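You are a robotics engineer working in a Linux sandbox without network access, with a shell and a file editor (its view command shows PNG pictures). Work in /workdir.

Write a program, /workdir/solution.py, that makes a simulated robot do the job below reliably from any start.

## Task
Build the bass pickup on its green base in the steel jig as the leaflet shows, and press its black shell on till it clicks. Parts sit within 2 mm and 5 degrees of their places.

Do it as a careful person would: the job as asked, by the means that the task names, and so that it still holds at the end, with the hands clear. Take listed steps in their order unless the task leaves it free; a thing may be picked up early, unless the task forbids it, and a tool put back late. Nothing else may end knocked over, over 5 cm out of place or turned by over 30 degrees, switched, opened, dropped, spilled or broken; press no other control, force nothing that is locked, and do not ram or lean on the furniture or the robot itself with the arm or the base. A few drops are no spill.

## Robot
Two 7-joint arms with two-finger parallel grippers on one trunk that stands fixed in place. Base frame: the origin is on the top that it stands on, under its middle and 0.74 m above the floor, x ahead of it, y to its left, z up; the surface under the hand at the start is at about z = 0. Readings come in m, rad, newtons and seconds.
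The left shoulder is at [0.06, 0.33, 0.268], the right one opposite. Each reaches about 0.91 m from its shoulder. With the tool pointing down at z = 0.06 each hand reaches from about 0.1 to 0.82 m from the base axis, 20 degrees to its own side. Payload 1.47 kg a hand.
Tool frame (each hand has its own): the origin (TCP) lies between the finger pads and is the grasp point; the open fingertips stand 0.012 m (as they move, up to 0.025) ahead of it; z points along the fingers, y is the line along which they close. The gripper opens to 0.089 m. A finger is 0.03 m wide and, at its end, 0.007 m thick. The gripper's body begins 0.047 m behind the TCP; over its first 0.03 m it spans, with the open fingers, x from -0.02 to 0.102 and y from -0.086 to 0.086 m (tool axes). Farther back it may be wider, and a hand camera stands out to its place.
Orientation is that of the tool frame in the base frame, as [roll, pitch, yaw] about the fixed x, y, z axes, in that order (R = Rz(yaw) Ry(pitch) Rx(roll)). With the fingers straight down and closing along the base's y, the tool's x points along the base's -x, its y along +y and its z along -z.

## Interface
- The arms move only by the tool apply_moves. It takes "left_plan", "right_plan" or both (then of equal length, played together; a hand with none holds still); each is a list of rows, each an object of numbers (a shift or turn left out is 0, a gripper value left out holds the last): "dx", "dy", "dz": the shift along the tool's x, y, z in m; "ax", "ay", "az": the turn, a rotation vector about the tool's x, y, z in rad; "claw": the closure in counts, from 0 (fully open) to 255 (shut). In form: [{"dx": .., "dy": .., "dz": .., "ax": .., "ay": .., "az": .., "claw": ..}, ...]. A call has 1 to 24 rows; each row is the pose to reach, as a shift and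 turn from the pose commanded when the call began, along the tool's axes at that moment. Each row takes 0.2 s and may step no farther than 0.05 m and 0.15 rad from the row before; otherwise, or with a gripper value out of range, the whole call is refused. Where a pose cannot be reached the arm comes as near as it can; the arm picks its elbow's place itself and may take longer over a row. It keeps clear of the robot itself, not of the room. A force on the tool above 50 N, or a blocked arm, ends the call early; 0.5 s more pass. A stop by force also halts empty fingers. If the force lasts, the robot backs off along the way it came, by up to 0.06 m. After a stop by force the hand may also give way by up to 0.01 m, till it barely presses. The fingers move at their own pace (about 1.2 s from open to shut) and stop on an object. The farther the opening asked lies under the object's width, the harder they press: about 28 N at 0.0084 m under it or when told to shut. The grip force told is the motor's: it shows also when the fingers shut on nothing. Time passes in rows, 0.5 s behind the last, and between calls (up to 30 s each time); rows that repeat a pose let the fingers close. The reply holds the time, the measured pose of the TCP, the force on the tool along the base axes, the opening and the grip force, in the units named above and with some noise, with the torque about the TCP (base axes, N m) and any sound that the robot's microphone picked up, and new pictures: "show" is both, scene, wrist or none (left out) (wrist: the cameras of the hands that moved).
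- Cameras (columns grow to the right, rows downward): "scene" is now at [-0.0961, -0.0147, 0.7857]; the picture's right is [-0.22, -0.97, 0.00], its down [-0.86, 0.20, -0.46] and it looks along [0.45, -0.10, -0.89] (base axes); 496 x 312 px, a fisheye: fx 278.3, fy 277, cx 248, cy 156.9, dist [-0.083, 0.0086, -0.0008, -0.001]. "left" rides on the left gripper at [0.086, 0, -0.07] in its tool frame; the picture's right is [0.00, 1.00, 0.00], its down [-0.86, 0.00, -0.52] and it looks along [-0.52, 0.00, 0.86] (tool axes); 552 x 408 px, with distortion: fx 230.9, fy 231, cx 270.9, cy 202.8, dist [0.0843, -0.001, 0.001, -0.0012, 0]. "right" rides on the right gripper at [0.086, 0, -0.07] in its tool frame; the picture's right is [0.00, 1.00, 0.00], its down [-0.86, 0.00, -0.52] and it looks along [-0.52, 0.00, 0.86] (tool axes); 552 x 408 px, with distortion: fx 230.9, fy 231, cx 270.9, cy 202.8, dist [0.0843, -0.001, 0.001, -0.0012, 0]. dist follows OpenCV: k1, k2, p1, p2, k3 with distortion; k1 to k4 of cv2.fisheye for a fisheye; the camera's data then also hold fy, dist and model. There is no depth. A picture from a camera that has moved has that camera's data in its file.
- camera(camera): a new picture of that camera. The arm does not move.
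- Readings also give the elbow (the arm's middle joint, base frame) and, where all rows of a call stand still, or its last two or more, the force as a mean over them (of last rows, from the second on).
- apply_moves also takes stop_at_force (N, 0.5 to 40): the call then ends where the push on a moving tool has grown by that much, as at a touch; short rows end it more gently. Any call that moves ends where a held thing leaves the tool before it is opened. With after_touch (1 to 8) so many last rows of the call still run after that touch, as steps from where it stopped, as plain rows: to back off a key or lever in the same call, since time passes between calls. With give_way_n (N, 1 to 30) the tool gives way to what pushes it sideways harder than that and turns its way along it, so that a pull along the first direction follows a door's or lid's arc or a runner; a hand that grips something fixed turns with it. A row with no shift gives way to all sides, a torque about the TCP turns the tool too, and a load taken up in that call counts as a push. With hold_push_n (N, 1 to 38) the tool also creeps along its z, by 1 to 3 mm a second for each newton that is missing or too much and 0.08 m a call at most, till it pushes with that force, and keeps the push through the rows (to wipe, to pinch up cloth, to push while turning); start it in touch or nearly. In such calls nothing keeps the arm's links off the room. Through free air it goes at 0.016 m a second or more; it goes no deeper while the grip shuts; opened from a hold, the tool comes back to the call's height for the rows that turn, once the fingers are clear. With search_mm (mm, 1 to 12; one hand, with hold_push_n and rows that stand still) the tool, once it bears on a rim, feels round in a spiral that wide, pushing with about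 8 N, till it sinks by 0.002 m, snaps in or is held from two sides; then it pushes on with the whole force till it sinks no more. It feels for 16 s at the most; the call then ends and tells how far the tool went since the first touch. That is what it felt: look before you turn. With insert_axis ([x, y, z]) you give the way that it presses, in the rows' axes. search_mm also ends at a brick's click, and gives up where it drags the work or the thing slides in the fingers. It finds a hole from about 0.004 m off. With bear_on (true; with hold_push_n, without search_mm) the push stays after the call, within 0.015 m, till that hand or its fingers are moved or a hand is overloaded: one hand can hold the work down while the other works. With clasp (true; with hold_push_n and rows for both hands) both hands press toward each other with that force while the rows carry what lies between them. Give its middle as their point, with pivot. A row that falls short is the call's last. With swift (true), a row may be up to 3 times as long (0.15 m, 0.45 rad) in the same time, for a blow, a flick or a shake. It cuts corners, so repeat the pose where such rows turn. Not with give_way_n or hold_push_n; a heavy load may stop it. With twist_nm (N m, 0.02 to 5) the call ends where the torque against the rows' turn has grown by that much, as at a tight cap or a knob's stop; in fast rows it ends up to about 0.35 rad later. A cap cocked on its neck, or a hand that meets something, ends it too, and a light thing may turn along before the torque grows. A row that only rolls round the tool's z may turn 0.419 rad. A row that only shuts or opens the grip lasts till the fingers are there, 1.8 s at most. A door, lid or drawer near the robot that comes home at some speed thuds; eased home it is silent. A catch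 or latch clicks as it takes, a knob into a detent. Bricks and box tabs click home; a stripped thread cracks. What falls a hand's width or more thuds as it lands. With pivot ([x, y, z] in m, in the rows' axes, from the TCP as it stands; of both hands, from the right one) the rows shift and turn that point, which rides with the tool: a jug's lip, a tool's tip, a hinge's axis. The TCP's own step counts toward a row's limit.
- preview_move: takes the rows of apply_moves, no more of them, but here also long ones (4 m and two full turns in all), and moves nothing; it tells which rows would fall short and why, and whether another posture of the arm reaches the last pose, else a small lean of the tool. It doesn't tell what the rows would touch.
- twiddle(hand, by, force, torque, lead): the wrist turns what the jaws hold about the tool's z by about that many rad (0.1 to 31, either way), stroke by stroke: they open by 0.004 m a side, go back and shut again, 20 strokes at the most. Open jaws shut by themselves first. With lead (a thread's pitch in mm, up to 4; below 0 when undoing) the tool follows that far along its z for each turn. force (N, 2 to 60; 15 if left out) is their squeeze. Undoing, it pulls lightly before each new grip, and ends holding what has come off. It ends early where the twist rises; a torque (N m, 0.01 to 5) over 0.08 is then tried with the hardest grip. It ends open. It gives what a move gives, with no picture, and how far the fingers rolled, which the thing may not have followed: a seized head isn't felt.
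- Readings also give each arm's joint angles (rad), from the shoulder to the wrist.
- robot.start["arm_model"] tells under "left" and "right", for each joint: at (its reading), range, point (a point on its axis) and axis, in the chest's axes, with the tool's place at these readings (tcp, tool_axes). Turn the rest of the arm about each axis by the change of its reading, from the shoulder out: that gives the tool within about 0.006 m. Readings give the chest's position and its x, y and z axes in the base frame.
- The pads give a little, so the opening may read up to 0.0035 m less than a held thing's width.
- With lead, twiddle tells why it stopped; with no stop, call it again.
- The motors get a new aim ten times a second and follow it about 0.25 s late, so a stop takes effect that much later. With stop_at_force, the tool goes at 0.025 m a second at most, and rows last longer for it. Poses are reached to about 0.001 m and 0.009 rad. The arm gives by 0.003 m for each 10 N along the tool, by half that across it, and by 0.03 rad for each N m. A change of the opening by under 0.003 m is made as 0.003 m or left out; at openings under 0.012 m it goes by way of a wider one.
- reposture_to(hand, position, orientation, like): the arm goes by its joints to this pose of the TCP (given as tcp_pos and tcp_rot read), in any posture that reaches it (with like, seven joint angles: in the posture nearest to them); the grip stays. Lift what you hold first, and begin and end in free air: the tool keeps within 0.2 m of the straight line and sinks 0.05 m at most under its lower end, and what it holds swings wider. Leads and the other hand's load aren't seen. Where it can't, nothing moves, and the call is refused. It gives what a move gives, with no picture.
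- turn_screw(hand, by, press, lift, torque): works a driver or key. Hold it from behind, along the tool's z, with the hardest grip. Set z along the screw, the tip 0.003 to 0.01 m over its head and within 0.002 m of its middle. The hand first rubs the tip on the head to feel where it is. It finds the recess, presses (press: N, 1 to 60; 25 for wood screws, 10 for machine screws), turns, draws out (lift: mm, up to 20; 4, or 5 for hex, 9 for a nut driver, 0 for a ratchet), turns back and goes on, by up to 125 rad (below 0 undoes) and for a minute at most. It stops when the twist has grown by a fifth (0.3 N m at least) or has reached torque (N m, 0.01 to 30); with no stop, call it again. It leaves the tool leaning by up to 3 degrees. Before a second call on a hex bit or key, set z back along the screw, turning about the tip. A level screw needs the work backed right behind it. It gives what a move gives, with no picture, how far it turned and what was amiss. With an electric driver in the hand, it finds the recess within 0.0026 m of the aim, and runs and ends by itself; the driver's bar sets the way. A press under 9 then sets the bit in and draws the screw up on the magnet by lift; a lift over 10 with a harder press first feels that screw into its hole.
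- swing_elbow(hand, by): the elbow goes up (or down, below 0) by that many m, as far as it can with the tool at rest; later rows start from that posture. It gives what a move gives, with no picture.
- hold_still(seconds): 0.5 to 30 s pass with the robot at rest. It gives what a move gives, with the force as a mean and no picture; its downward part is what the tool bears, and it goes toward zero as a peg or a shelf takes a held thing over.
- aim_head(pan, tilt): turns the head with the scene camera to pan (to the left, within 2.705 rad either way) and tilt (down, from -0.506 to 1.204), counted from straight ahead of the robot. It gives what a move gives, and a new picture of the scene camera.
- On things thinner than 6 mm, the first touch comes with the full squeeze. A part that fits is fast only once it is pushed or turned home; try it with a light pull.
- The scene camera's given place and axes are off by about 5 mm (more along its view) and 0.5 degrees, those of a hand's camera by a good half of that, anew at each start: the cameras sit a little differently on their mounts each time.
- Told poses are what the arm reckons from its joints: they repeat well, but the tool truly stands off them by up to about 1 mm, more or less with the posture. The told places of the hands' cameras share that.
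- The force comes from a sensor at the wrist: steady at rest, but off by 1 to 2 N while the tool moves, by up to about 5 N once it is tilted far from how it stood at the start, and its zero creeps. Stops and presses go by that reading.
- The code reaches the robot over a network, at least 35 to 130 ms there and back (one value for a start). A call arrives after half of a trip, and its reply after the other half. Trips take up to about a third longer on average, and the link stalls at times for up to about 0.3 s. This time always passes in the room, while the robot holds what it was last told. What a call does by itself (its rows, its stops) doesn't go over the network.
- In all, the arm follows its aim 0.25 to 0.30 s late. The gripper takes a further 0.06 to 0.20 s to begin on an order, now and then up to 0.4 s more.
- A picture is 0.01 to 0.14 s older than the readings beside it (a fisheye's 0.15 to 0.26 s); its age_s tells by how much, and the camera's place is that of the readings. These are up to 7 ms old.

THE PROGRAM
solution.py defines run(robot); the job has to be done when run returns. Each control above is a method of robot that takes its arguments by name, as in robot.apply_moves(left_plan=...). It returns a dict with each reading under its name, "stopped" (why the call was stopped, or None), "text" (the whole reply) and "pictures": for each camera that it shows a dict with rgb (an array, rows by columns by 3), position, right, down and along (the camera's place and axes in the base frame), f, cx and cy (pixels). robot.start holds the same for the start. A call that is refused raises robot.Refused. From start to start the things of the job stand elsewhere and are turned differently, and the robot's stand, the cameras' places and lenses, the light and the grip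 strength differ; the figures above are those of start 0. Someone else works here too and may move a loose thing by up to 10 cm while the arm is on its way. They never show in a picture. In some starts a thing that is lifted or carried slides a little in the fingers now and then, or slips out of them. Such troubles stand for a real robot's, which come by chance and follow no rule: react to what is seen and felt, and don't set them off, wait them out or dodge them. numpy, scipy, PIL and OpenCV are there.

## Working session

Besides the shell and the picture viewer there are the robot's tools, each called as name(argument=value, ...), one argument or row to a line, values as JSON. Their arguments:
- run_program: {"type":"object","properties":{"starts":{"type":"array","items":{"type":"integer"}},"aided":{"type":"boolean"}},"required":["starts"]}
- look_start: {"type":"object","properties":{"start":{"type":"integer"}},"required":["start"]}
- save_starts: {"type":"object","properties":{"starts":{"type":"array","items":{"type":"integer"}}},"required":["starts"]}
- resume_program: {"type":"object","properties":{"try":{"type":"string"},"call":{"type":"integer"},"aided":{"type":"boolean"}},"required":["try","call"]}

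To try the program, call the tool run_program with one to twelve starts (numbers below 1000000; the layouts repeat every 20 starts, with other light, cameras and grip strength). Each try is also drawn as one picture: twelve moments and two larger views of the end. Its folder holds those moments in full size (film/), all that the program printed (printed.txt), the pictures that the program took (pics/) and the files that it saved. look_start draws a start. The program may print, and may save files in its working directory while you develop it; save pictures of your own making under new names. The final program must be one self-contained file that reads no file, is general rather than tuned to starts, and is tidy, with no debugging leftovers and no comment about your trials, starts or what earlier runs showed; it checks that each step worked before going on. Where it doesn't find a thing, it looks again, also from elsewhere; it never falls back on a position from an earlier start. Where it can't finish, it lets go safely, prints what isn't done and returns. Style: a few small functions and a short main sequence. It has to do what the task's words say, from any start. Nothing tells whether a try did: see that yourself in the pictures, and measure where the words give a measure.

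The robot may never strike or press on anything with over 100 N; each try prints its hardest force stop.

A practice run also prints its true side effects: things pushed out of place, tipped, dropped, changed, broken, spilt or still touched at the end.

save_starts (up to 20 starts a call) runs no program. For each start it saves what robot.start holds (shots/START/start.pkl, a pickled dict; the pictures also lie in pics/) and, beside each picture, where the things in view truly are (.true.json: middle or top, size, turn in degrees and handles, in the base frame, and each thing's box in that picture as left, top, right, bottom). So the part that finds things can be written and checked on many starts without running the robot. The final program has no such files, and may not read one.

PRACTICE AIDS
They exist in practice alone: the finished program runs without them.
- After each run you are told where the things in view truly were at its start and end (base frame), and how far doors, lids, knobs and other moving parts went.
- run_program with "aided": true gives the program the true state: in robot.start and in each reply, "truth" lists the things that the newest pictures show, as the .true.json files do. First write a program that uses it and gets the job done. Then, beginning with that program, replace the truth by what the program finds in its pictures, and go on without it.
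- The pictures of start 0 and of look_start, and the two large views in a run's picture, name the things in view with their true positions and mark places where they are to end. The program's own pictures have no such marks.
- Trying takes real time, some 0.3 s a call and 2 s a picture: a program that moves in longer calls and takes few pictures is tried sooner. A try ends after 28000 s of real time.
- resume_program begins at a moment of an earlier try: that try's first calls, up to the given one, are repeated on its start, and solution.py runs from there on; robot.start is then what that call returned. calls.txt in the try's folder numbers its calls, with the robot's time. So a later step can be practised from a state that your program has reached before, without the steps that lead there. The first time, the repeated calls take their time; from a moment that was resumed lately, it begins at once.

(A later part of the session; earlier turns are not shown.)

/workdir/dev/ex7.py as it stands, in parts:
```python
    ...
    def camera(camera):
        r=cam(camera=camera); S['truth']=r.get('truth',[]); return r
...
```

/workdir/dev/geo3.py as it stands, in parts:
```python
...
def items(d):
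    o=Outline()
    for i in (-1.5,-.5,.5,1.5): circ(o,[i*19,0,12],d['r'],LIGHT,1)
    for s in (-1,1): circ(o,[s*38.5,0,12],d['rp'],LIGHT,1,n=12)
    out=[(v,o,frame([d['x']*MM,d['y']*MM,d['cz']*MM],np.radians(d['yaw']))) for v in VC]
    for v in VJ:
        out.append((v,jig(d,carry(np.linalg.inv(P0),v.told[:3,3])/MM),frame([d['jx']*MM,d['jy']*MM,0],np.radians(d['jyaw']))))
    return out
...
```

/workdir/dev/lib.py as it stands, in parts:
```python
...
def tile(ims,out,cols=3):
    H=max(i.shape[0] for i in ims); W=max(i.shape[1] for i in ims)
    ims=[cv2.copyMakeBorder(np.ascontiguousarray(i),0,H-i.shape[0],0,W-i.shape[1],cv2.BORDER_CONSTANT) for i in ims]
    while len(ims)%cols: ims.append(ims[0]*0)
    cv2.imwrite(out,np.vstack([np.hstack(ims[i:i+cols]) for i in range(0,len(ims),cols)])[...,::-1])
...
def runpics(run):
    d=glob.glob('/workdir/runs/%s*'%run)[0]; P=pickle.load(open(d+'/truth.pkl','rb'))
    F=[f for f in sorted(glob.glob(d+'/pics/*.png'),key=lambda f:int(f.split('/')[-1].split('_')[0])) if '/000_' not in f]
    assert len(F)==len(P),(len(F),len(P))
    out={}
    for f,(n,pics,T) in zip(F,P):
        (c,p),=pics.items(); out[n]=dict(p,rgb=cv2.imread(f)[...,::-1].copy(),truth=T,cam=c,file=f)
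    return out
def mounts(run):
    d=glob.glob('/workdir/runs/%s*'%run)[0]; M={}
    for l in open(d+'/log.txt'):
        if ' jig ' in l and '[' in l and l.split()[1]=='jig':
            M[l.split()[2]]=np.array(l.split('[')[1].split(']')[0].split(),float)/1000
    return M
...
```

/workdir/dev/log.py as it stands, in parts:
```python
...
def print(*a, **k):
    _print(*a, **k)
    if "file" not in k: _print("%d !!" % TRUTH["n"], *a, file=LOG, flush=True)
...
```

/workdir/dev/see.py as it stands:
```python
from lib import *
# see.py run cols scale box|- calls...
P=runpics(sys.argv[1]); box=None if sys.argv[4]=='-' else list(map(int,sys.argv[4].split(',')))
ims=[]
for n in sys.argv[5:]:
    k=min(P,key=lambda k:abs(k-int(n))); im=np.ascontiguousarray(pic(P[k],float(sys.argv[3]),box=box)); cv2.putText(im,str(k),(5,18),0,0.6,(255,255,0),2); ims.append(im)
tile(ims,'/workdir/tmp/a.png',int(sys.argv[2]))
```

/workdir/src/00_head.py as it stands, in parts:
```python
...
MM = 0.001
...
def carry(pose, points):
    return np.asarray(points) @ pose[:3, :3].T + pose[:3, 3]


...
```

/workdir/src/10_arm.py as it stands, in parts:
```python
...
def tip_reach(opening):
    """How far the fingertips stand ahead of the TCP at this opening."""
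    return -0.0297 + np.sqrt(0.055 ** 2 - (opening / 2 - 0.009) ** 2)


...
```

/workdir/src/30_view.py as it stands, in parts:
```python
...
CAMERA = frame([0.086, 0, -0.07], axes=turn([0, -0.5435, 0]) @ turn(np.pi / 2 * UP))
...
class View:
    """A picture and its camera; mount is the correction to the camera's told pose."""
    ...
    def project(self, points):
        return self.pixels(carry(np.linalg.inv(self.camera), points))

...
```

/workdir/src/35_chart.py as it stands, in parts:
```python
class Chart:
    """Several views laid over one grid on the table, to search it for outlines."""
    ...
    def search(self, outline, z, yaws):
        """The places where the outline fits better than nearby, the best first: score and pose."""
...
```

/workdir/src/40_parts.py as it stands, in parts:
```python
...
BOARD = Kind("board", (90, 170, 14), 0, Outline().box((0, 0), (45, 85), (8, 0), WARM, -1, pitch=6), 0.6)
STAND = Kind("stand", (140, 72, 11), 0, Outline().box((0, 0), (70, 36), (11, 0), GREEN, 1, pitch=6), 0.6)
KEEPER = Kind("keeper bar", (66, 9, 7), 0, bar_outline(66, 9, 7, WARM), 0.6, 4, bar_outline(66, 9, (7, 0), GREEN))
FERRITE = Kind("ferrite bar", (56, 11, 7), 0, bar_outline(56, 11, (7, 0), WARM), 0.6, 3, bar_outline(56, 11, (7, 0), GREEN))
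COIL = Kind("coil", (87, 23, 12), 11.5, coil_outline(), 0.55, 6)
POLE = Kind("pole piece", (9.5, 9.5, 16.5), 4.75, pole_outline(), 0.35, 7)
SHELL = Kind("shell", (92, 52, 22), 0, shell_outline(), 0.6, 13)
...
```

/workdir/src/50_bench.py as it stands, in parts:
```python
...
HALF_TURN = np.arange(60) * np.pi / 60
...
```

```bash
cd /workdir; free -m; cat runs/016_start4/printed.txt | head; tail -3 runs/016_start4/calls.txt; sed -n '/^9[5-9] /,/^160 /p' runs/016_start1/log.txt | cut -c1-170; echo; sed -n '/^23[0-9] /,/^250 /p;/^450 /,$p' runs/016_start2/log.txt | cut -c1-150
```

```text
               total        used        free      shared  buff/cache   available
Mem:            3984         346        3590          13         267        3638
Swap:              0           0           0
47 90.3 s camera
48 91.9 s reposture_to
49 92.0 s camera
97   base <0.0 -0.8 -0.0|0.0 -0.0 -0.1> 0.75 TRUE [-1.0 1.0 12.4] yaw -0 tilt 0
97   placed <-0.6 0.8 0.0|-0.0 0.0 0.0> 0.55 TRUE [-1.0 1.0 0.9] yaw -0 tilt 0
99 pick ferrite bar left <303.0 235.0 14.0|0.0 0.0 99.0> 0.90 279.00 0.00 0
102   fit <303.1 235.8 11.2|0.0 0.0 98.9> 0.77 TRUE [0.2 0.0 2.8] yaw 0 tilt 0
109   load <-0.3 0.0 0.0|-0.0 -0.1 0.0> 0.38 TRUE [-0.4 -0.2 3.1] yaw -0 tilt 0
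109   base <-0.0 -0.8 -0.0|0.0 -0.0 0.2> 0.66 TRUE [-1.0 1.1 12.4] yaw -0 tilt 0
111   miss [0.1 -0.0 0.0] TRUE [0.0 0.1 7.9] yaw -0 tilt 0
112   in 17.78 17.66 [-0.4 0.1 0.2] True
117   touch 2.09
122   touch 2.19
127   touch 1.99
131   base <-0.2 0.7 -0.0|0.0 -0.0 0.1> 0.80 TRUE [-0.8 -0.5 12.4] yaw -0 tilt 0
131   placed <0.5 -0.0 -0.0|0.0 0.0 -0.1> 0.65 TRUE [1.2 0.5 0.9] yaw -0 tilt 3
133 pick coil left <229.0 -44.5 0.0|0.0 0.0 30.0> 0.92 30.00 0.00 0
136   fit <228.6 -45.1 -0.7|-0.0 -0.0 30.8> 0.94 TRUE [0.9 0.8 0.7] yaw 0 tilt 0
143   load <-0.3 -0.0 0.1|-0.0 -0.0 0.0> 0.90 TRUE [-1.8 0.6 0.3] yaw -0 tilt 0
143   base <0.2 0.9 -0.0|0.0 -0.0 0.2> 0.71 TRUE [-1.2 -0.6 12.4] yaw -0 tilt 0
145   miss [0.4 -0.1 -0.0] TRUE [-1.3 0.4 15.9] yaw -0 tilt 0
146   in 24.31 21.50 [-0.1 0.4 -0.2] True
147   search 22.73 [-2.7 2.6] [1.5 -10.7 6.9] head pan, tilt: [0.002, 1.1]
152   touch 2.38
157   touch 2.28
162   touch 2.48
166   base <-0.7 -0.2 -0.0|0.0 -0.0 -0.2> 0.48 TRUE [-0.3 0.5 12.4] yaw 0 tilt 0
166   placed <-0.4 -0.3 -0.0|0.0 -0.0 0.0> 0.64 TRUE [-0.3 0.5 -0.1] yaw 0 tilt 4
168 pick coil left <395.5 42.5 0.0|0.0 0.0 18.0> 0.89 18.00 0.00 0
171   fit <396.0 41.9 -0.2|0.0 0.0 19.1> 0.86 TRUE [0.3 1.0 0.2] yaw -0 tilt 0
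178   load <-0.2 0.0 0.1|-0.0 -0.4 0.0> 0.88 TRUE [-1.5 0.4 0.6] yaw -0 tilt 0
178   base <-1.3 -0.3 -0.0|-0.0 -0.0 -0.5> 0.44 TRUE [0.3 0.5 12.4] yaw 0 tilt 0
180   miss [-0.1 -0.1 -0.0] TRUE [-1.8 0.5 14.9] yaw 0 tilt 0
181   in 30.08 27.87 [0.1 0.2 0.0] True
182   search 29.88 [-0.9 -1.4] [0.5 0.7 0.6] stopped in row 3 (left hand): it sank and bears again, or is held from two sides; the commanded pose is now the measured one
187   touch 2.17
192   touch 2.17
197   touch 2.17
201   base <-0.9 0.8 -0.0|-0.0 -0.0 0.3> 0.37 TRUE [-0.1 -0.6 12.4] yaw -0 tilt 0
201   placed <-0.1 0.2 -0.0|0.0 -0.0 0.0> 0.65 TRUE [0.0 0.4 -0.1] yaw -0 tilt 4
205 pick pole piece right <499.0 -160.0 0.0|0.0 0.0 0.0> 0.85 105.00 0 0
208   fit <499.0 -160.2 -0.0|-0.0 -0.0 0.0> 0.54 TRUE [-1.0 -0.8 0.0] yaw 75 tilt 0
216   load <-1.0 -0.0 0.2|0.0 -0.2 0.0> 0.60 TRUE [-0.9 0.6 0.4] yaw -31 tilt 0
216   base <0.2 1.5 -0.0|-0.0 -0.0 0.0> 0.51 TRUE [0.3 -2.4 12.1] yaw -0 tilt 0
218   miss [-0.4 -0.1 -0.0] TRUE [0.3 0.2 14.6] yaw -30 tilt 0
219   in 34.50 24.42 [0.2 -0.9 1.3] True
220   search 25.70 [-2.9 0.7] [0.3 -0.9 1.7] stopped in row 3 (right hand): it sank and bears again, or is held from two sides; the commanded pose is now the measured one
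225   base <0.9 -0.1 -0.0|0.0 -0.0 0.3> 0.38 TRUE [-0.4 -0.7 12.1] yaw -1 tilt 0
225   placed <1.3 0.1 -0.0|-0.0 0.0 -0.0> 0.61 TRUE [0.1 1.4 0.6] yaw -31 tilt 0
227 pick pole piece right <377.5 164.0 0.0|0.0 0.0 0.0> 0.84 150.00 0 0
230   fit <377.3 163.9 0.0|-0.0 -0.0 0.0> 0.58 TRUE [-0.3 -0.9 -0.0] yaw -83 tilt 0
237   load <-0.7 0.0 0.2|-0.0 -0.1 -0.0> 0.64 TRUE [-1.1 1.5 -0.1] yaw -53 tilt 0
237   base <0.7 -0.0 -0.0|-0.0 -0.0 0.3> 0.44 TRUE [-0.2 -0.8 12.1] yaw -1 tilt 0
239   miss [0.2 0.3 -0.0] TRUE [-0.4 0.5 14.6] yaw -53 tilt 0
240   in 24.81 23.71 [0.3 -0.8 1.0] True
245   base <1.1 -0.6 -0.0|0.0 -0.0 0.1> 0.36 TRUE [-0.6 -0.3 12.1] yaw -0 tilt 0
245   placed <1.3 -0.4 -0.0|0.0 0.0 -0.0> 0.49 TRUE [0.0 0.1 0.6] yaw -44 tilt 0
247 pick pole piece right <398.0 109.5 0.0|0.0 0.0 0.0> 0.86 150.00 0 0
250   fit <398.4 109.5 -0.1|-0.0 0.0 -0.0> 0.50 TRUE [-0.4 -1.5 0.1] yaw -12 tilt 0
257   load <-0.9 0.0 0.2|-0.0 -0.2 -0.0> 0.73 TRUE [-1.3 0.9 -0.2] yaw 18 tilt 1
257   base <0.7 -0.3 -0.0|-0.0 -0.0 0.0> 0.47 TRUE [-0.2 -0.5 12.1] yaw -0 tilt 0
259   miss [0.3 0.2 -0.0] TRUE [-0.2 1.5 14.5] yaw 18 tilt 1
260   in 25.95 23.89 [0.4 -1.1 1.0] True
261   search 25.46 [-0.8 2.2] [-2.0 -5.7 10.1] head pan, tilt: [0.002, 1.1]
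266   base <-0.2 -0.3 -0.0|-0.0 -0.0 0.1> 0.31 TRUE [-0.4 -0.6 12.1] yaw -0 tilt 0
266   placed <1.1 0.0 -0.0|0.0 0.0 -0.0> 0.72 TRUE [-0.0 0.5 0.5] yaw 12 tilt 1
268 pick pole piece right <205.0 95.0 0.0|0.0 0.0 0.0> 0.85 165.00 0 0
271   fit <204.2 94.8 -0.1|0.0 -0.0 -0.0> 0.47 TRUE [-0.2 -0.8 0.1] yaw -20 tilt 0
278   load <-0.8 -0.0 0.2|0.0 -0.2 0.0> 0.71 TRUE [-0.6 0.7 0.6] yaw -5 tilt 0
278   base <0.0 -0.2 -0.0|-0.0 -0.0 0.2> 0.42 TRUE [-0.6 -0.6 12.0] yaw -1 tilt 0
280   miss [-0.1 0.2 0.0] TRUE [-0.1 0.6 14.6] yaw -6 tilt 0
281   in 26.42 24.25 [0.0 -1.2 1.0] True
282   search 26.12 [0.3 1.0] [-1.2 -2.2 5.8] head pan, tilt: [0.002, 1.1]
287   base <-0.1 -0.3 -0.0|-0.0 -0.0 0.1> 0.30 TRUE [-0.5 -0.5 12.0] yaw -0 tilt 0
287   placed <1.0 -0.4 -0.0|0.0 0.0 -0.0> 0.71 TRUE [-0.1 0.4 0.6] yaw -17 tilt 0
289 pick pole piece right <343.0 -19.0 0.0|0.0 0.0 0.0> 0.85 0.00 0 0
292   fit <343.6 -18.7 -0.2|0.0 0.0 0.0> 0.53 TRUE [-1.6 -0.3 0.2] yaw -20 tilt 0
299   load <-0.9 0.0 0.2|-0.0 -0.2 -0.0> 0.23 TRUE [-1.0 1.1 -0.4] yaw -20 tilt 1
299   base <-0.5 -0.2 -0.0|-0.0 -0.0 -0.1> 0.40 TRUE [-0.1 -0.6 12.0] yaw -0 tilt 0
301   miss [0.1 0.5 0.0] TRUE [-1.4 0.7 14.5] yaw -20 tilt 1
302   in 35.06 23.92 [0.1 -0.9 0.1] True
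303   search 25.96 [-0.6 2.3] [-1.8 -6.0 9.4] head pan, tilt: [0.002, 1.1]
308   base <-0.0 -0.3 0.0|-0.0 -0.0 0.2> 0.30 TRUE [-0.5 -0.5 12.0] yaw -1 tilt 0
308   placed <1.0 -0.1 -0.0|0.0 0.0 -0.0> 0.77 TRUE [0.1 0.6 0.5] yaw -13 tilt 0
310 pick pole piece right <347.5 -244.0 0.0|0.0 0.0 0.0> 0.84 330.00 0 0
313   fit <347.8 -243.7 -0.3|-0.0 0.0 -0.0> 0.42 TRUE [-1.8 -0.3 0.3] yaw -2 tilt 0
320   load <-1.2 -0.0 0.3|0.0 -0.3 0.0> 0.25 TRUE [-1.5 1.3 -0.1] yaw 29 tilt 0
320   base <-0.1 -0.3 0.0|-0.0 -0.0 0.1> 0.39 TRUE [-0.5 -0.5 12.0] yaw -0 tilt 0
322   miss [-0.2 -0.0 -0.0] TRUE [-1.1 0.6 14.5] yaw 28 tilt 0
323   in 35.61 23.93 [0.4 -0.9 0.7] True
324   search 26.21 [0.5 0.7] [0.1 -1.6 1.6] stopped in row 3 (right hand): it sank and bears again, or is held from two sides; the commanded pose is now the measured one
329   base <0.9 -0.3 0.0|-0.0 -0.0 0.1> 0.28 TRUE [-0.4 -0.5 12.0] yaw -0 tilt 0
329   placed <0.9 -0.5 -0.0|0.0 0.0 -0.0> 0.71 TRUE [-0.2 0.6 0.5] yaw 26 tilt 0
331 pick pole piece right <481.0 45.5 0.0|0.0 0.0 0.0> 0.77 150.00 0 0
334   fit <481.4 45.4 0.1|-0.0 -0.0 0.0> 0.53 TRUE [-0.4 -1.4 -0.1] yaw -50 tilt 0
341   load <-0.6 0.0 0.1|-0.0 -0.2 -0.0> 0.28 TRUE [-1.1 0.4 0.4] yaw -20 tilt 0
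341   base <1.0 0.0 0.0|-0.0 -0.0 -0.3> 0.32 TRUE [-0.6 -0.9 12.0] yaw -0 tilt 0
343   miss [-0.6 0.1 -0.0] TRUE [-0.9 -0.1 14.5] yaw -20 tilt 0
345   miss [-0.7 0.1 -0.0] TRUE [-0.9 -0.1 14.5] yaw -20 tilt 0
347   miss [0.7 -0.1 -0.0] TRUE [-0.9 0.9 14.5] yaw -20 tilt 0
349   miss [0.6 -0.1 -0.0] TRUE [-0.9 0.9 14.5] yaw -20 tilt 0
351   in 36.21 24.01 [0.0 -0.9 1.6] True
352   search 24.51 [0.9 1.6] [0.0 -1.2 2.2] stopped in row 3 (right hand): it sank and bears again, or is held from two sides; the commanded pose is now the measured one
357   base <0.1 1.0 0.0|-0.0 -0.0 -0.1> 0.46 TRUE [0.4 -1.8 12.0] yaw -0 tilt 0
357   placed <0.3 -0.2 -0.0|0.0 0.0 -0.0> 0.60 TRUE [-0.8 0.9 0.5] yaw -14 tilt 0
361 !! the pole piece is no longer at [0.461 0.478 0.   ]
364 round ((keep <460.5 508.0 14.0|0.0 0.0 90.0> 0.64) (pole <399.0 476.5 0.0|0.0 0.0 0.0> 0.48) (pole <433.5 476.5 0.0|0.0 0.0 0.0> 0.36) (pole <415.5 476.5 0.0|0.0 0.0 
367 pick pole piece left <484.0 233.0 0.0|0.0 0.0 0.0> 0.75 195.00 0 0
370   fit <484.3 232.4 0.0|0.0 -0.0 -0.0> 0.36 TRUE [0.7 1.6 -0.0] yaw -81 tilt 0
377   load <-0.8 -0.0 0.2|0.0 -0.2 0.0> 0.38 TRUE [-1.3 0.4 -0.0] yaw 84 tilt 0
377   base <-0.6 0.8 0.0|-0.0 -0.0 0.1> 0.55 TRUE [-0.4 -0.5 12.3] yaw -0 tilt 0
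379   miss [-0.0 -0.2 0.0] TRUE [-0.9 0.3 14.8] yaw 84 tilt 0
380   in 24.91 24.72 [0.0 -0.2 -0.1] True
385   base <-0.4 1.0 0.0|-0.0 -0.0 -0.0> 0.44 TRUE [-0.6 -0.8 12.3] yaw -0 tilt 0
385   placed <0.3 -0.1 -0.0|0.0 0.0 0.0> 0.57 TRUE [-1.1 0.1 0.8] yaw 78 tilt 0
390 pick shell right <106.0 155.0 0.0|0.0 0.0 105.0> 0.82 285.00 0.00 -0.25
393   fit <106.0 157.3 -0.8|-0.0 0.0 102.4> 1.00 TRUE [-1.3 0.3 0.8] yaw -0 tilt 0
401   load <-0.0 -0.0 -0.1|0.0 0.0 0.0> 1.00 TRUE [-0.2 0.8 0.6] yaw -0 tilt 0
401   base <-0.2 1.1 0.0|-0.0 -0.0 -0.0> 0.39 TRUE [0.7 -1.9 12.0] yaw -0 tilt 0
403   miss [0.2 0.0 -0.0] TRUE [0.3 0.9 26.5] yaw -0 tilt 0
404   in 33.41 14.50 [-0.1 -0.3 1.4] True
405   search 16.81 [-0.3 -3.2] [-0.3 -0.5 2.8] stopped in row 3 (right hand): it sank and bears again, or is held from two sides; the commanded pose is now the measured o
410   press 2.02 False
414   HEARD apply_moves heard: snap
414   press 1.22 True
418   press 1.02 True
422   base <-0.2 0.5 0.0|-0.0 -0.0 -0.3> 0.12 TRUE [0.7 -1.3 12.0] yaw 0 tilt 0
422   placed <-0.5 0.2 -0.0|-0.0 -0.0 0.2> 0.90 TRUE [-0.7 1.9 0.5] yaw -0 tilt 0

236 pick pole piece right <539.5 -275.3 0.0|0.0 0.0 0.0> 0.85 300.00 0 0
239   fit <539.9 -275.3 -0.1|-0.0 -0.0 0.0> 0.63 TRUE [1.1 0.3 0.1] yaw 80 tilt 0
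244   opening 0.00 <540.1 -275.5 83.9|179.9 -0.0 -60.2>
244 !! the pole piece is not in the fingers
249   lost [([0.534, -0.278, 0.005], -0.002, -66.0, 90), ([0.372, -0.005, 0.008], 0.0, -86.0, 0), ([0.263, -0.301, 0.008], 0.0, -121.0, 0), ([0.435, 0
253 pick pole piece left <371.5 89.2 0.0|0.0 0.0 0.0> 0.82 0.00 0 0
256   fit <371.7 89.8 -0.5|-0.0 0.0 -0.0> 0.44 TRUE [-0.7 -0.8 0.5] yaw -64 tilt 0
263   load <-0.8 0.0 0.2|-0.0 -0.2 -0.0> 0.53 TRUE [-0.0 -1.3 0.7] yaw -64 tilt 0
263   base <0.3 -0.1 -0.0|-0.0 -0.0 -0.1> 0.65 TRUE [1.3 -0.6 12.1] yaw -0 tilt 0
265   miss [0.1 0.4 0.0] TRUE [0.8 -0.6 14.6] yaw -64 tilt 0
266   in 24.69 24.63 [-0.3 0.8 0.7] True
271   base <0.5 -0.4 -0.0|-0.0 -0.0 -0.2> 0.67 TRUE [0.1 -0.3 12.1] yaw -0 tilt 0
271   placed <0.4 -0.0 -0.0|0.0 0.0 0.0> 0.77 TRUE [0.6 -0.3 0.6] yaw -67 tilt 0
273 pick pole piece left <263.5 -300.8 0.0|0.0 0.0 0.0> 0.83 270.00 0 0
276   fit <263.5 -301.0 0.0|0.0 -0.0 -0.0> 0.51 TRUE [-0.5 -0.0 -0.0] yaw 59 tilt 0
283   load <-0.5 0.0 0.1|-0.0 -0.1 -0.0> 0.54 TRUE [-0.2 -0.5 -0.3] yaw -31 tilt 1
283   base <0.2 -0.2 -0.0|-0.0 -0.0 -0.3> 0.70 TRUE [0.4 -0.5 12.1] yaw 0 tilt 0
285   miss [-0.2 -0.1 -0.0] TRUE [0.9 -0.5 14.5] yaw -31 tilt 1
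286   in 24.35 24.14 [-0.4 0.9 0.5] True
291   base <0.3 -0.3 -0.0|-0.0 -0.0 -0.3> 0.56 TRUE [0.3 -0.4 12.1] yaw -0 tilt 0
291   placed <0.8 -0.1 -0.0|-0.0 0.0 -0.0> 0.82 TRUE [0.8 -0.4 0.5] yaw -32 tilt 0
293 pick pole piece left <373.0 -5.3 0.0|0.0 0.0 0.0> 0.82 210.00 0 0
296   fit <373.0 -4.7 -0.2|-0.0 -0.0 0.0> 0.43 TRUE [-1.0 -0.3 0.2] yaw -86 tilt 0
303   load <-0.7 0.0 0.2|-0.0 -0.2 -0.0> 0.55 TRUE [-0.4 -0.6 0.3] yaw 64 tilt 0
303   base <0.7 0.2 -0.0|-0.0 -0.0 -0.3> 0.63 TRUE [-0.1 -0.9 12.1] yaw -0 tilt 0
305   miss [0.0 0.1 -0.0] TRUE [1.4 -0.9 14.6] yaw 64 tilt 0
306   in 25.20 24.86 [-0.6 0.7 0.9] True
311   base <0.2 -0.2 -0.0|-0.0 -0.0 -0.3> 0.57 TRUE [0.4 -0.5 12.1] yaw -0 tilt 0
311   placed <0.8 0.2 -0.0|-0.0 0.0 0.0> 0.86 TRUE [1.9 -0.5 0.6] yaw 67 tilt 0
313 pick pole piece left <436.0 35.2 0.0|0.0 0.0 0.0> 0.82 225.00 0 0
316   fit <435.6 34.7 -0.1|0.0 -0.0 -0.0> 0.50 TRUE [-0.6 -0.7 0.1] yaw -78 tilt 0
323   load <-0.8 -0.0 0.2|0.0 -0.2 0.0> 0.52 TRUE [-0.6 -0.6 0.3] yaw 56 tilt 0
323   base <0.4 0.0 -0.0|-0.0 -0.0 -0.3> 0.69 TRUE [0.2 -0.7 12.1] yaw -0 tilt 0
325   miss [0.3 -0.1 0.0] TRUE [0.7 -0.8 14.5] yaw 56 tilt 0
326   in 24.44 24.29 [-0.7 0.5 0.9] True
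331   base <0.4 0.5 -0.0|-0.0 0.0 -0.2> 0.53 TRUE [0.2 -1.2 12.1] yaw -0 tilt 0
331   placed <0.6 -0.2 -0.0|0.0 0.0 -0.0> 0.81 TRUE [0.7 -1.2 0.6] yaw 54 tilt 0
333 pick pole piece left <443.0 84.2 0.0|0.0 0.0 0.0> 0.84 225.00 0 0
336   fit <442.7 84.2 -0.2|0.0 -0.0 -0.0> 0.55 TRUE [-0.7 -0.2 0.2] yaw -28 tilt 0
343   load <-0.8 0.0 0.2|-0.0 -0.2 -0.0> 0.48 TRUE [0.1 -1.2 0.1] yaw -73 tilt 0
343   base <0.2 0.4 -0.0|-0.0 0.0 0.0> 0.65 TRUE [0.4 -1.1 12.1] yaw -0 tilt 0
345   miss [-0.1 0.3 0.0] TRUE [0.9 -1.2 14.6] yaw -73 tilt 0
346   in 25.01 24.68 [-0.5 0.0 0.5] True
351   base <0.3 0.2 -0.0|-0.0 0.0 0.0> 0.51 TRUE [0.3 -0.9 12.1] yaw -0 tilt 0
351   placed <0.2 0.2 -0.0|-0.0 0.0 0.0> 0.82 TRUE [0.8 0.1 0.6] yaw -75 tilt 0
353 pick pole piece left <320.5 -83.3 0.0|0.0 0.0 0.0> 0.82 210.00 0 0
356   fit <320.6 -82.6 -0.2|-0.0 -0.0 0.0> 0.48 TRUE [-0.6 -0.4 0.2] yaw -48 tilt 0
363   load <-0.9 -0.0 0.2|0.0 -0.2 0.0> 0.47 TRUE [-0.7 -0.9 -0.2] yaw -78 tilt 0
363   base <0.1 0.0 -0.0|-0.0 0.0 0.1> 0.61 TRUE [0.5 -0.7 12.1] yaw -0 tilt 0
365   miss [-0.1 -0.3 0.0] TRUE [0.9 -1.0 13.6] yaw -78 tilt 0
366   in 24.57 24.44 [-0.5 0.3 0.8] True
371   base <0.3 0.3 -0.0|-0.0 0.0 0.2> 0.49 TRUE [0.2 -1.0 12.1] yaw -1 tilt 0
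371   placed <0.8 0.3 -0.0|-0.0 0.0 -0.0> 0.52 TRUE [0.6 -0.3 0.6] yaw -74 tilt 0
376 !! the pole piece is no longer at [0.461 0.429 0.   ]
381 round ((keep <460.5 458.7 14.0|0.0 0.0 90.0> 0.66) (pole <384.0 427.2 0.0|0.0 0.0 0.0> 0.39) (pole <369.0 427.2 0.0|0.0 0.0 0.0> 0.37))
394 !! the pole piece is no longer at [0.384 0.427 0.   ]
397 round ((keep <456.0 458.7 14.0|0.0 0.0 93.0> 0.64) (keep <280.5 458.7 14.0|0.0 0.0 90.0> 0.62))
404 !! the pole piece is no longer at [0.369 0.427 0.   ]
407 round ((keep <279.0 460.2 14.0|0.0 0.0 93.0> 0.65) (keep <454.5 460.2 14.0|0.0 0.0 90.0> 0.63))
409 !! the pole piece is no longer at [0.316 0.43  0.   ]
412 round ((keep <275.5 459.7 14.0|0.0 0.0 93.0> 0.64))
432 stock ((shel <165.0 70.2 0.0|0.0 0.0 39.0> 0.91) (pole <462.0 427.2 0.0|0.0 0.0 0.0> 0.52))
441 !! the pole piece is no longer at [0.462 0.427 0.   ]
444 round ((keep <460.5 460.2 14.0|0.0 0.0 90.0> 0.65) (pole <444.0 491.7 0.0|0.0 0.0 0.0> 0.41) (pole <426.0 491.7 0.0|0.0 0.0 0.0> 0.36))
447 !! the pole piece is no longer at [0.444 0.492 0.   ]
450 round ((keep <460.5 463.2 14.0|0.0 0.0 90.0> 0.69) (pole <387.0 577.2 0.0|0.0 0.0 0.0> 0.95) (pole <358.5 428.7 0.0|0.0 0.0 0.0> 0.39) (pole <376.
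450 round ((keep <460.5 463.2 14.0|0.0 0.0 90.0> 0.69) (pole <387.0 577.2 0.0|0.0 0.0 0.0> 0.95) (pole <358.5 428.7 0.0|0.0 0.0 0.0> 0.39) (pole <376.
452 pick pole piece left <388.0 573.7 0.0|0.0 0.0 0.0> 0.95 120.00 -9.00 0
452 pick pole piece left <388.0 573.7 0.0|0.0 0.0 0.0> 0.95 120.00 -9.00 0
455   fit <390.5 572.3 0.2|0.0 0.0 0.0> 0.38 TRUE [-87.5 -504.3 21.8] yaw 23 tilt 0
455   fit <390.5 572.3 0.2|0.0 0.0 0.0> 0.38 TRUE [-87.5 -504.3 21.8] yaw 23 tilt 0
457 !! the fingers met something beside the pole piece
457 !! the fingers met something beside the pole piece
463   lost [([0.279, 0.068, 0.03], 0.022, -43.0, 0), ([0.303, 0.049, 0.03], 0.022, -22.0, 0), ([0.303, 0.068, 0.03], 0.022, 23.0, 0), ([0.534, -0.278,
463   lost [([0.279, 0.068, 0.03], 0.022, -43.0, 0), ([0.303, 0.049, 0.03], 0.022, -22.0, 0), ([0.303, 0.068, 0.03], 0.022, 23.0, 0), ([0.534, -0.278,
465 pick pole piece left <344.0 574.7 0.0|0.0 0.0 0.0> 0.92 60.00 -9.00 0
465 pick pole piece left <344.0 574.7 0.0|0.0 0.0 0.0> 0.92 60.00 -9.00 0
468   fit <342.8 573.2 0.3|0.0 -0.0 -0.0> 0.42 TRUE [191.2 -851.2 -2.3] yaw -66 tilt 90
468   fit <342.8 573.2 0.3|0.0 -0.0 -0.0> 0.42 TRUE [191.2 -851.2 -2.3] yaw -66 tilt 90
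470 !! the fingers met something beside the pole piece
470 !! the fingers met something beside the pole piece
476   lost [([0.534, -0.278, 0.005], -0.002, -66.0, 90)]
476   lost [([0.534, -0.278, 0.005], -0.002, -66.0, 90)]
478 pick pole piece left <390.0 574.2 0.0|0.0 0.0 0.0> 0.96 150.00 -9.00 0
478 pick pole piece left <390.0 574.2 0.0|0.0 0.0 0.0> 0.96 150.00 -9.00 0
481   fit <392.2 573.4 0.1|0.0 0.0 0.0> 0.48 TRUE [141.8 -851.4 -2.1] yaw -66 tilt 90
481   fit <392.2 573.4 0.1|0.0 0.0 0.0> 0.48 TRUE [141.8 -851.4 -2.1] yaw -66 tilt 90
483 !! the fingers met something beside the pole piece
483 !! the fingers met something beside the pole piece
489   lost [([0.534, -0.278, 0.005], -0.002, -66.0, 90)]
489   lost [([0.534, -0.278, 0.005], -0.002, -66.0, 90)]
491 pick pole piece left <343.0 573.7 0.0|0.0 0.0 0.0> 0.94 240.00 9.00 0
491 pick pole piece left <343.0 573.7 0.0|0.0 0.0 0.0> 0.94 240.00 9.00 0
494   fit <342.8 573.3 -0.0|0.0 -0.0 -0.0> 0.13 TRUE [191.2 -851.3 -2.0] yaw -66 tilt 90
494   fit <342.8 573.3 -0.0|0.0 -0.0 -0.0> 0.13 TRUE [191.2 -851.3 -2.0] yaw -66 tilt 90
500 round ((pole <389.3 576.3 0.0|0.0 0.0 0.0> 0.95) (pole <344.3 576.3 0.0|0.0 0.0 0.0> 0.93) (pole <275.3 490.8 0.0|0.0 0.0 0.0> 0.58) (pole <369.8 
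500 round ((pole <389.3 576.3 0.0|0.0 0.0 0.0> 0.95) (pole <344.3 576.3 0.0|0.0 0.0 0.0> 0.93) (pole <275.3 490.8 0.0|0.0 0.0 0.0> 0.58) (pole <369.8 
500 !! the pole piece is no longer under the hand
500 !! the pole piece is no longer under the hand
505   lost [([0.534, -0.278, 0.005], -0.002, -66.0, 90)]
505   lost [([0.534, -0.278, 0.005], -0.002, -66.0, 90)]
508 pick pole piece left <390.3 574.3 0.0|0.0 0.0 0.0> 0.96 135.00 -9.00 0
508 pick pole piece left <390.3 574.3 0.0|0.0 0.0 0.0> 0.96 135.00 -9.00 0
511   fit <391.5 572.9 0.1|0.0 0.0 0.0> 0.42 TRUE [142.5 -850.9 -2.1] yaw -66 tilt 90
511   fit <391.5 572.9 0.1|0.0 0.0 0.0> 0.42 TRUE [142.5 -850.9 -2.1] yaw -66 tilt 90
513 !! the fingers met something beside the pole piece
513 !! the fingers met something beside the pole piece
519   lost [([0.534, -0.278, 0.005], -0.002, -66.0, 90)]
519   lost [([0.534, -0.278, 0.005], -0.002, -66.0, 90)]
519 !! the pole piece could not be put in; not done: pole piece, shell
519 !! the pole piece could not be put in; not done: pole piece, shell
```

```bash
cd /workdir/dev; python see.py 016_start1 4 1.7 150,90,410,340 108 112 131 141
```

```text
(no output)
```

View /workdir/tmp/a.png

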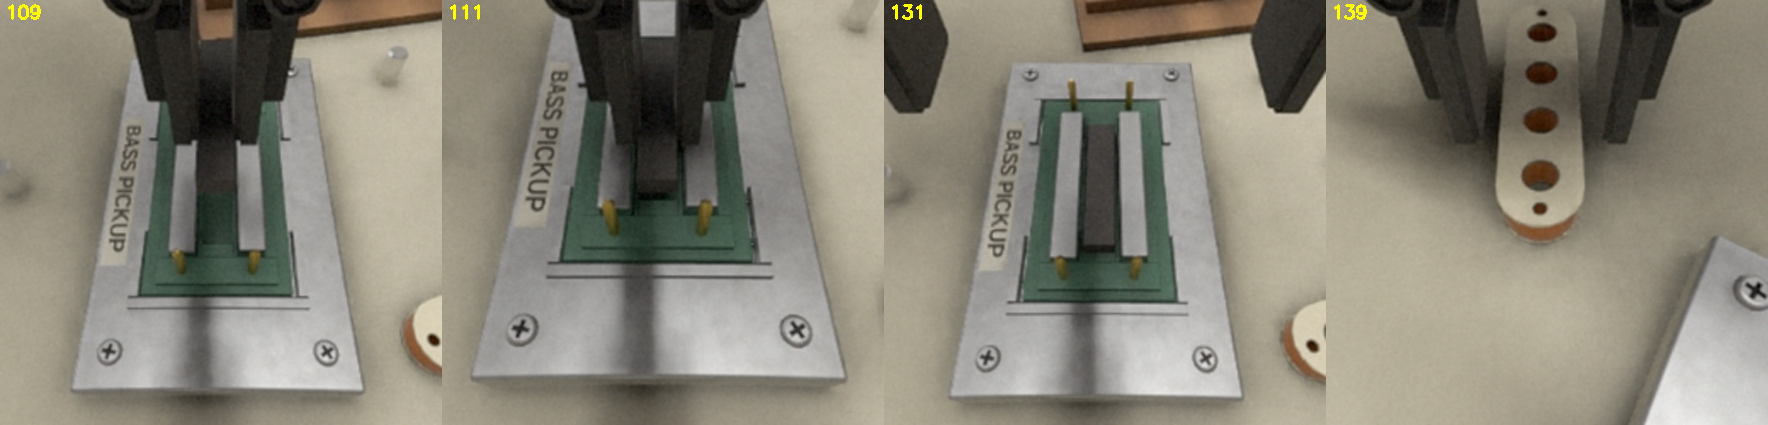

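```bash
cd /workdir/dev; cat > t10.py <<'E'
from lib import *
import resource,time
P=runpics('016_start4'); M=mounts('016_start4')
V=[View(p,M[p['cam']],0.089) for n,p in P.items() if p['cam']!='scene']
C=Chart(V,(0.03,-0.58),(0.67,0.34)); t=time.time()
for k,z in ((BOARD,0),(STAND,0),(SHELL,0),(COIL,0),(KEEPER,.014),(FERRITE,.014),(POLE,0)):
    C.search(k.outline,z,[0] if k is POLE else HALF_TURN); print(k.name,len(V),round(time.time()-t,1),resource.getrusage(0).ru_maxrss//1024)
P=runpics('016_start2'); ims=[]; M=mounts('016_start2')
for n,p in P.items():
    if n>244 and p['cam']!='scene':
        v=View(p,M[p['cam']]); u=v.project(np.array([.534,-.278,.005]))
        if 25<u[0]<527 and 25<u[1]<383 and np.linalg.norm(v.camera[:3,3]-[.534,-.278,0])<0.35:
            x,y=u.astype(int); im=cv2.resize(p['rgb'][y-24:y+24,x-24:x+24],None,fx=6,fy=6,interpolation=cv2.INTER_CUBIC); cv2.putText(im,str(n),(5,18),0,0.6,(255,255,0),2); ims.append(im)
tile(ims,'/workdir/tmp/a.png',5)
E
python t10.py
```

```text
Traceback (most recent call last):
  File "/workdir/dev/t10.py", line 3, in <module>
    P=runpics('016_start4'); M=mounts('016_start4')
  File "/workdir/dev/lib.py", line 39, in runpics
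    d=glob.glob('/workdir/runs/%s*'%run)[0]; P=pickle.load(open(d+'/truth.pkl','rb'))
                                                           ~~~~^^^^^^^^^^^^^^^^^^^^^
FileNotFoundError: [Errno 2] No such file or directory: '/workdir/runs/016_start4/truth.pkl'
```

View /workdir/tmp/a.png

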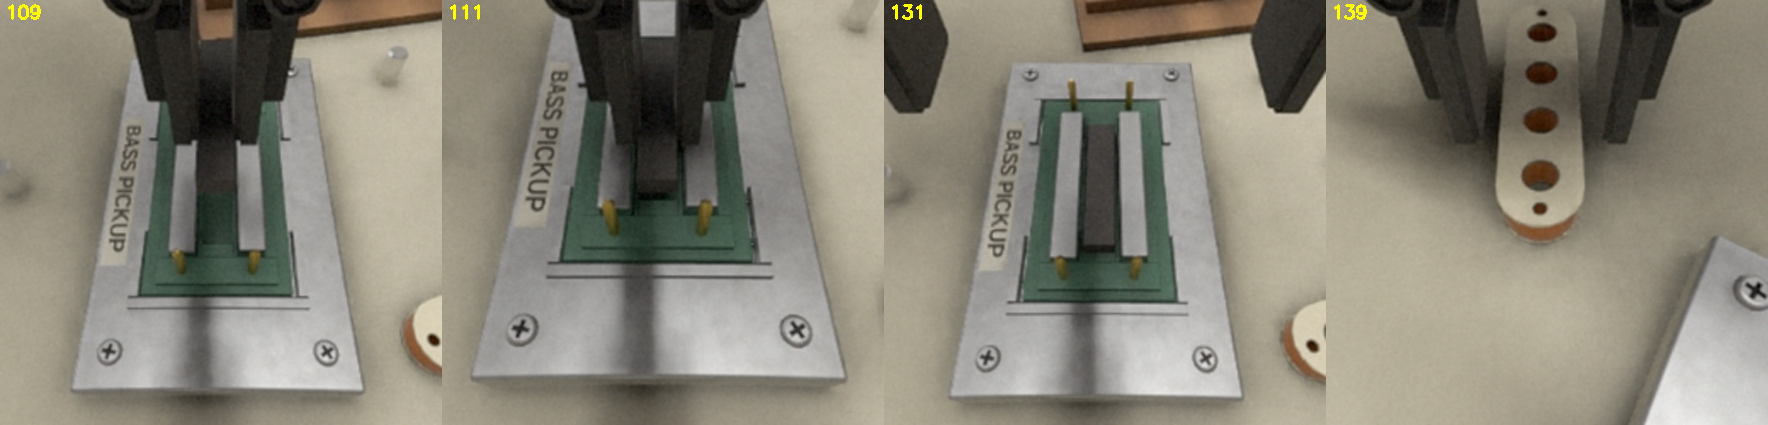

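```bash
cd /workdir/dev; sed -i "s/P=runpics('016_start4'); M=mounts('016_start4')/P=runpics('016_start3'); M=mounts('016_start3')/; s/if p\['cam'\]!='scene'\]/if p['cam']!='scene' and n<53]/" t10.py; python t10.py
```

```text
board 16 2.1 476
stand 16 3.7 614
shell 16 5.4 752
coil 16 7.4 890
keeper bar 16 8.8 1026
ferrite bar 16 10.5 1164
pole piece 16 11.3 1302
```

View /workdir/tmp/a.png

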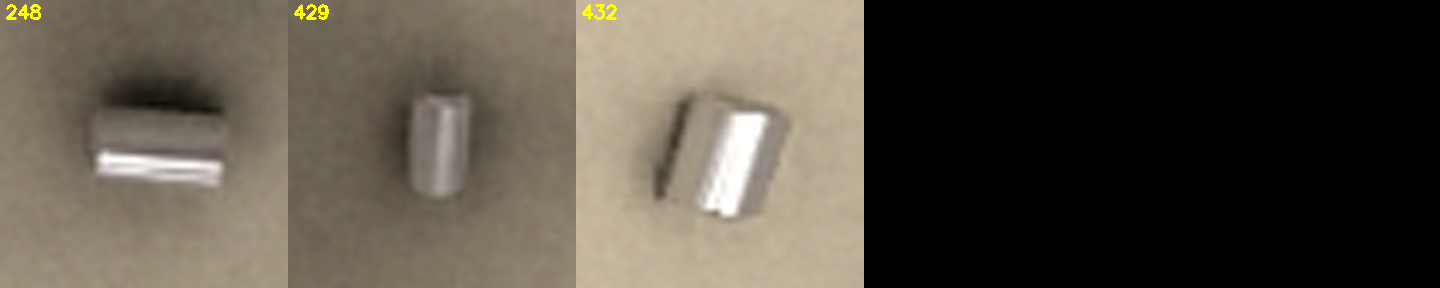

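```bash
cd /workdir/dev; cat > t11.py <<'E'
from lib import *
ims=[]
for run,n in (('016_start2',248),('016_start2',432),('014',42)):
    P=runpics(run); M=mounts(run); p=P[n]; v=View(p,M[p['cam']]); T=v.told@np.linalg.inv(CAMERA)
    X,U=np.meshgrid(np.arange(-30,30,0.1),np.arange(60,-10,-0.1))
    uv=v.project(carry(T,np.stack([X*MM,0*X+0.0445,tip_reach(0.089)-U*MM],-1))).astype(np.float32)
    im=(255*(cv2.remap(v.rgb,uv[...,0],uv[...,1],cv2.INTER_CUBIC)/255.)**0.5).astype(np.uint8)
    for x in range(-30,30,5): cv2.line(im,((x+30)*10,0),((x+30)*10,699),(0,0,255) if x else (255,0,0),1)
    for u in range(-10,60,5): cv2.line(im,(0,(60-u)*10),(599,(60-u)*10),(0,0,255) if u else (255,0,0),1)
    ims.append(im)
tile(ims,'/workdir/tmp/a.png',3)
E
python t11.py
```

```text
(no output)
```

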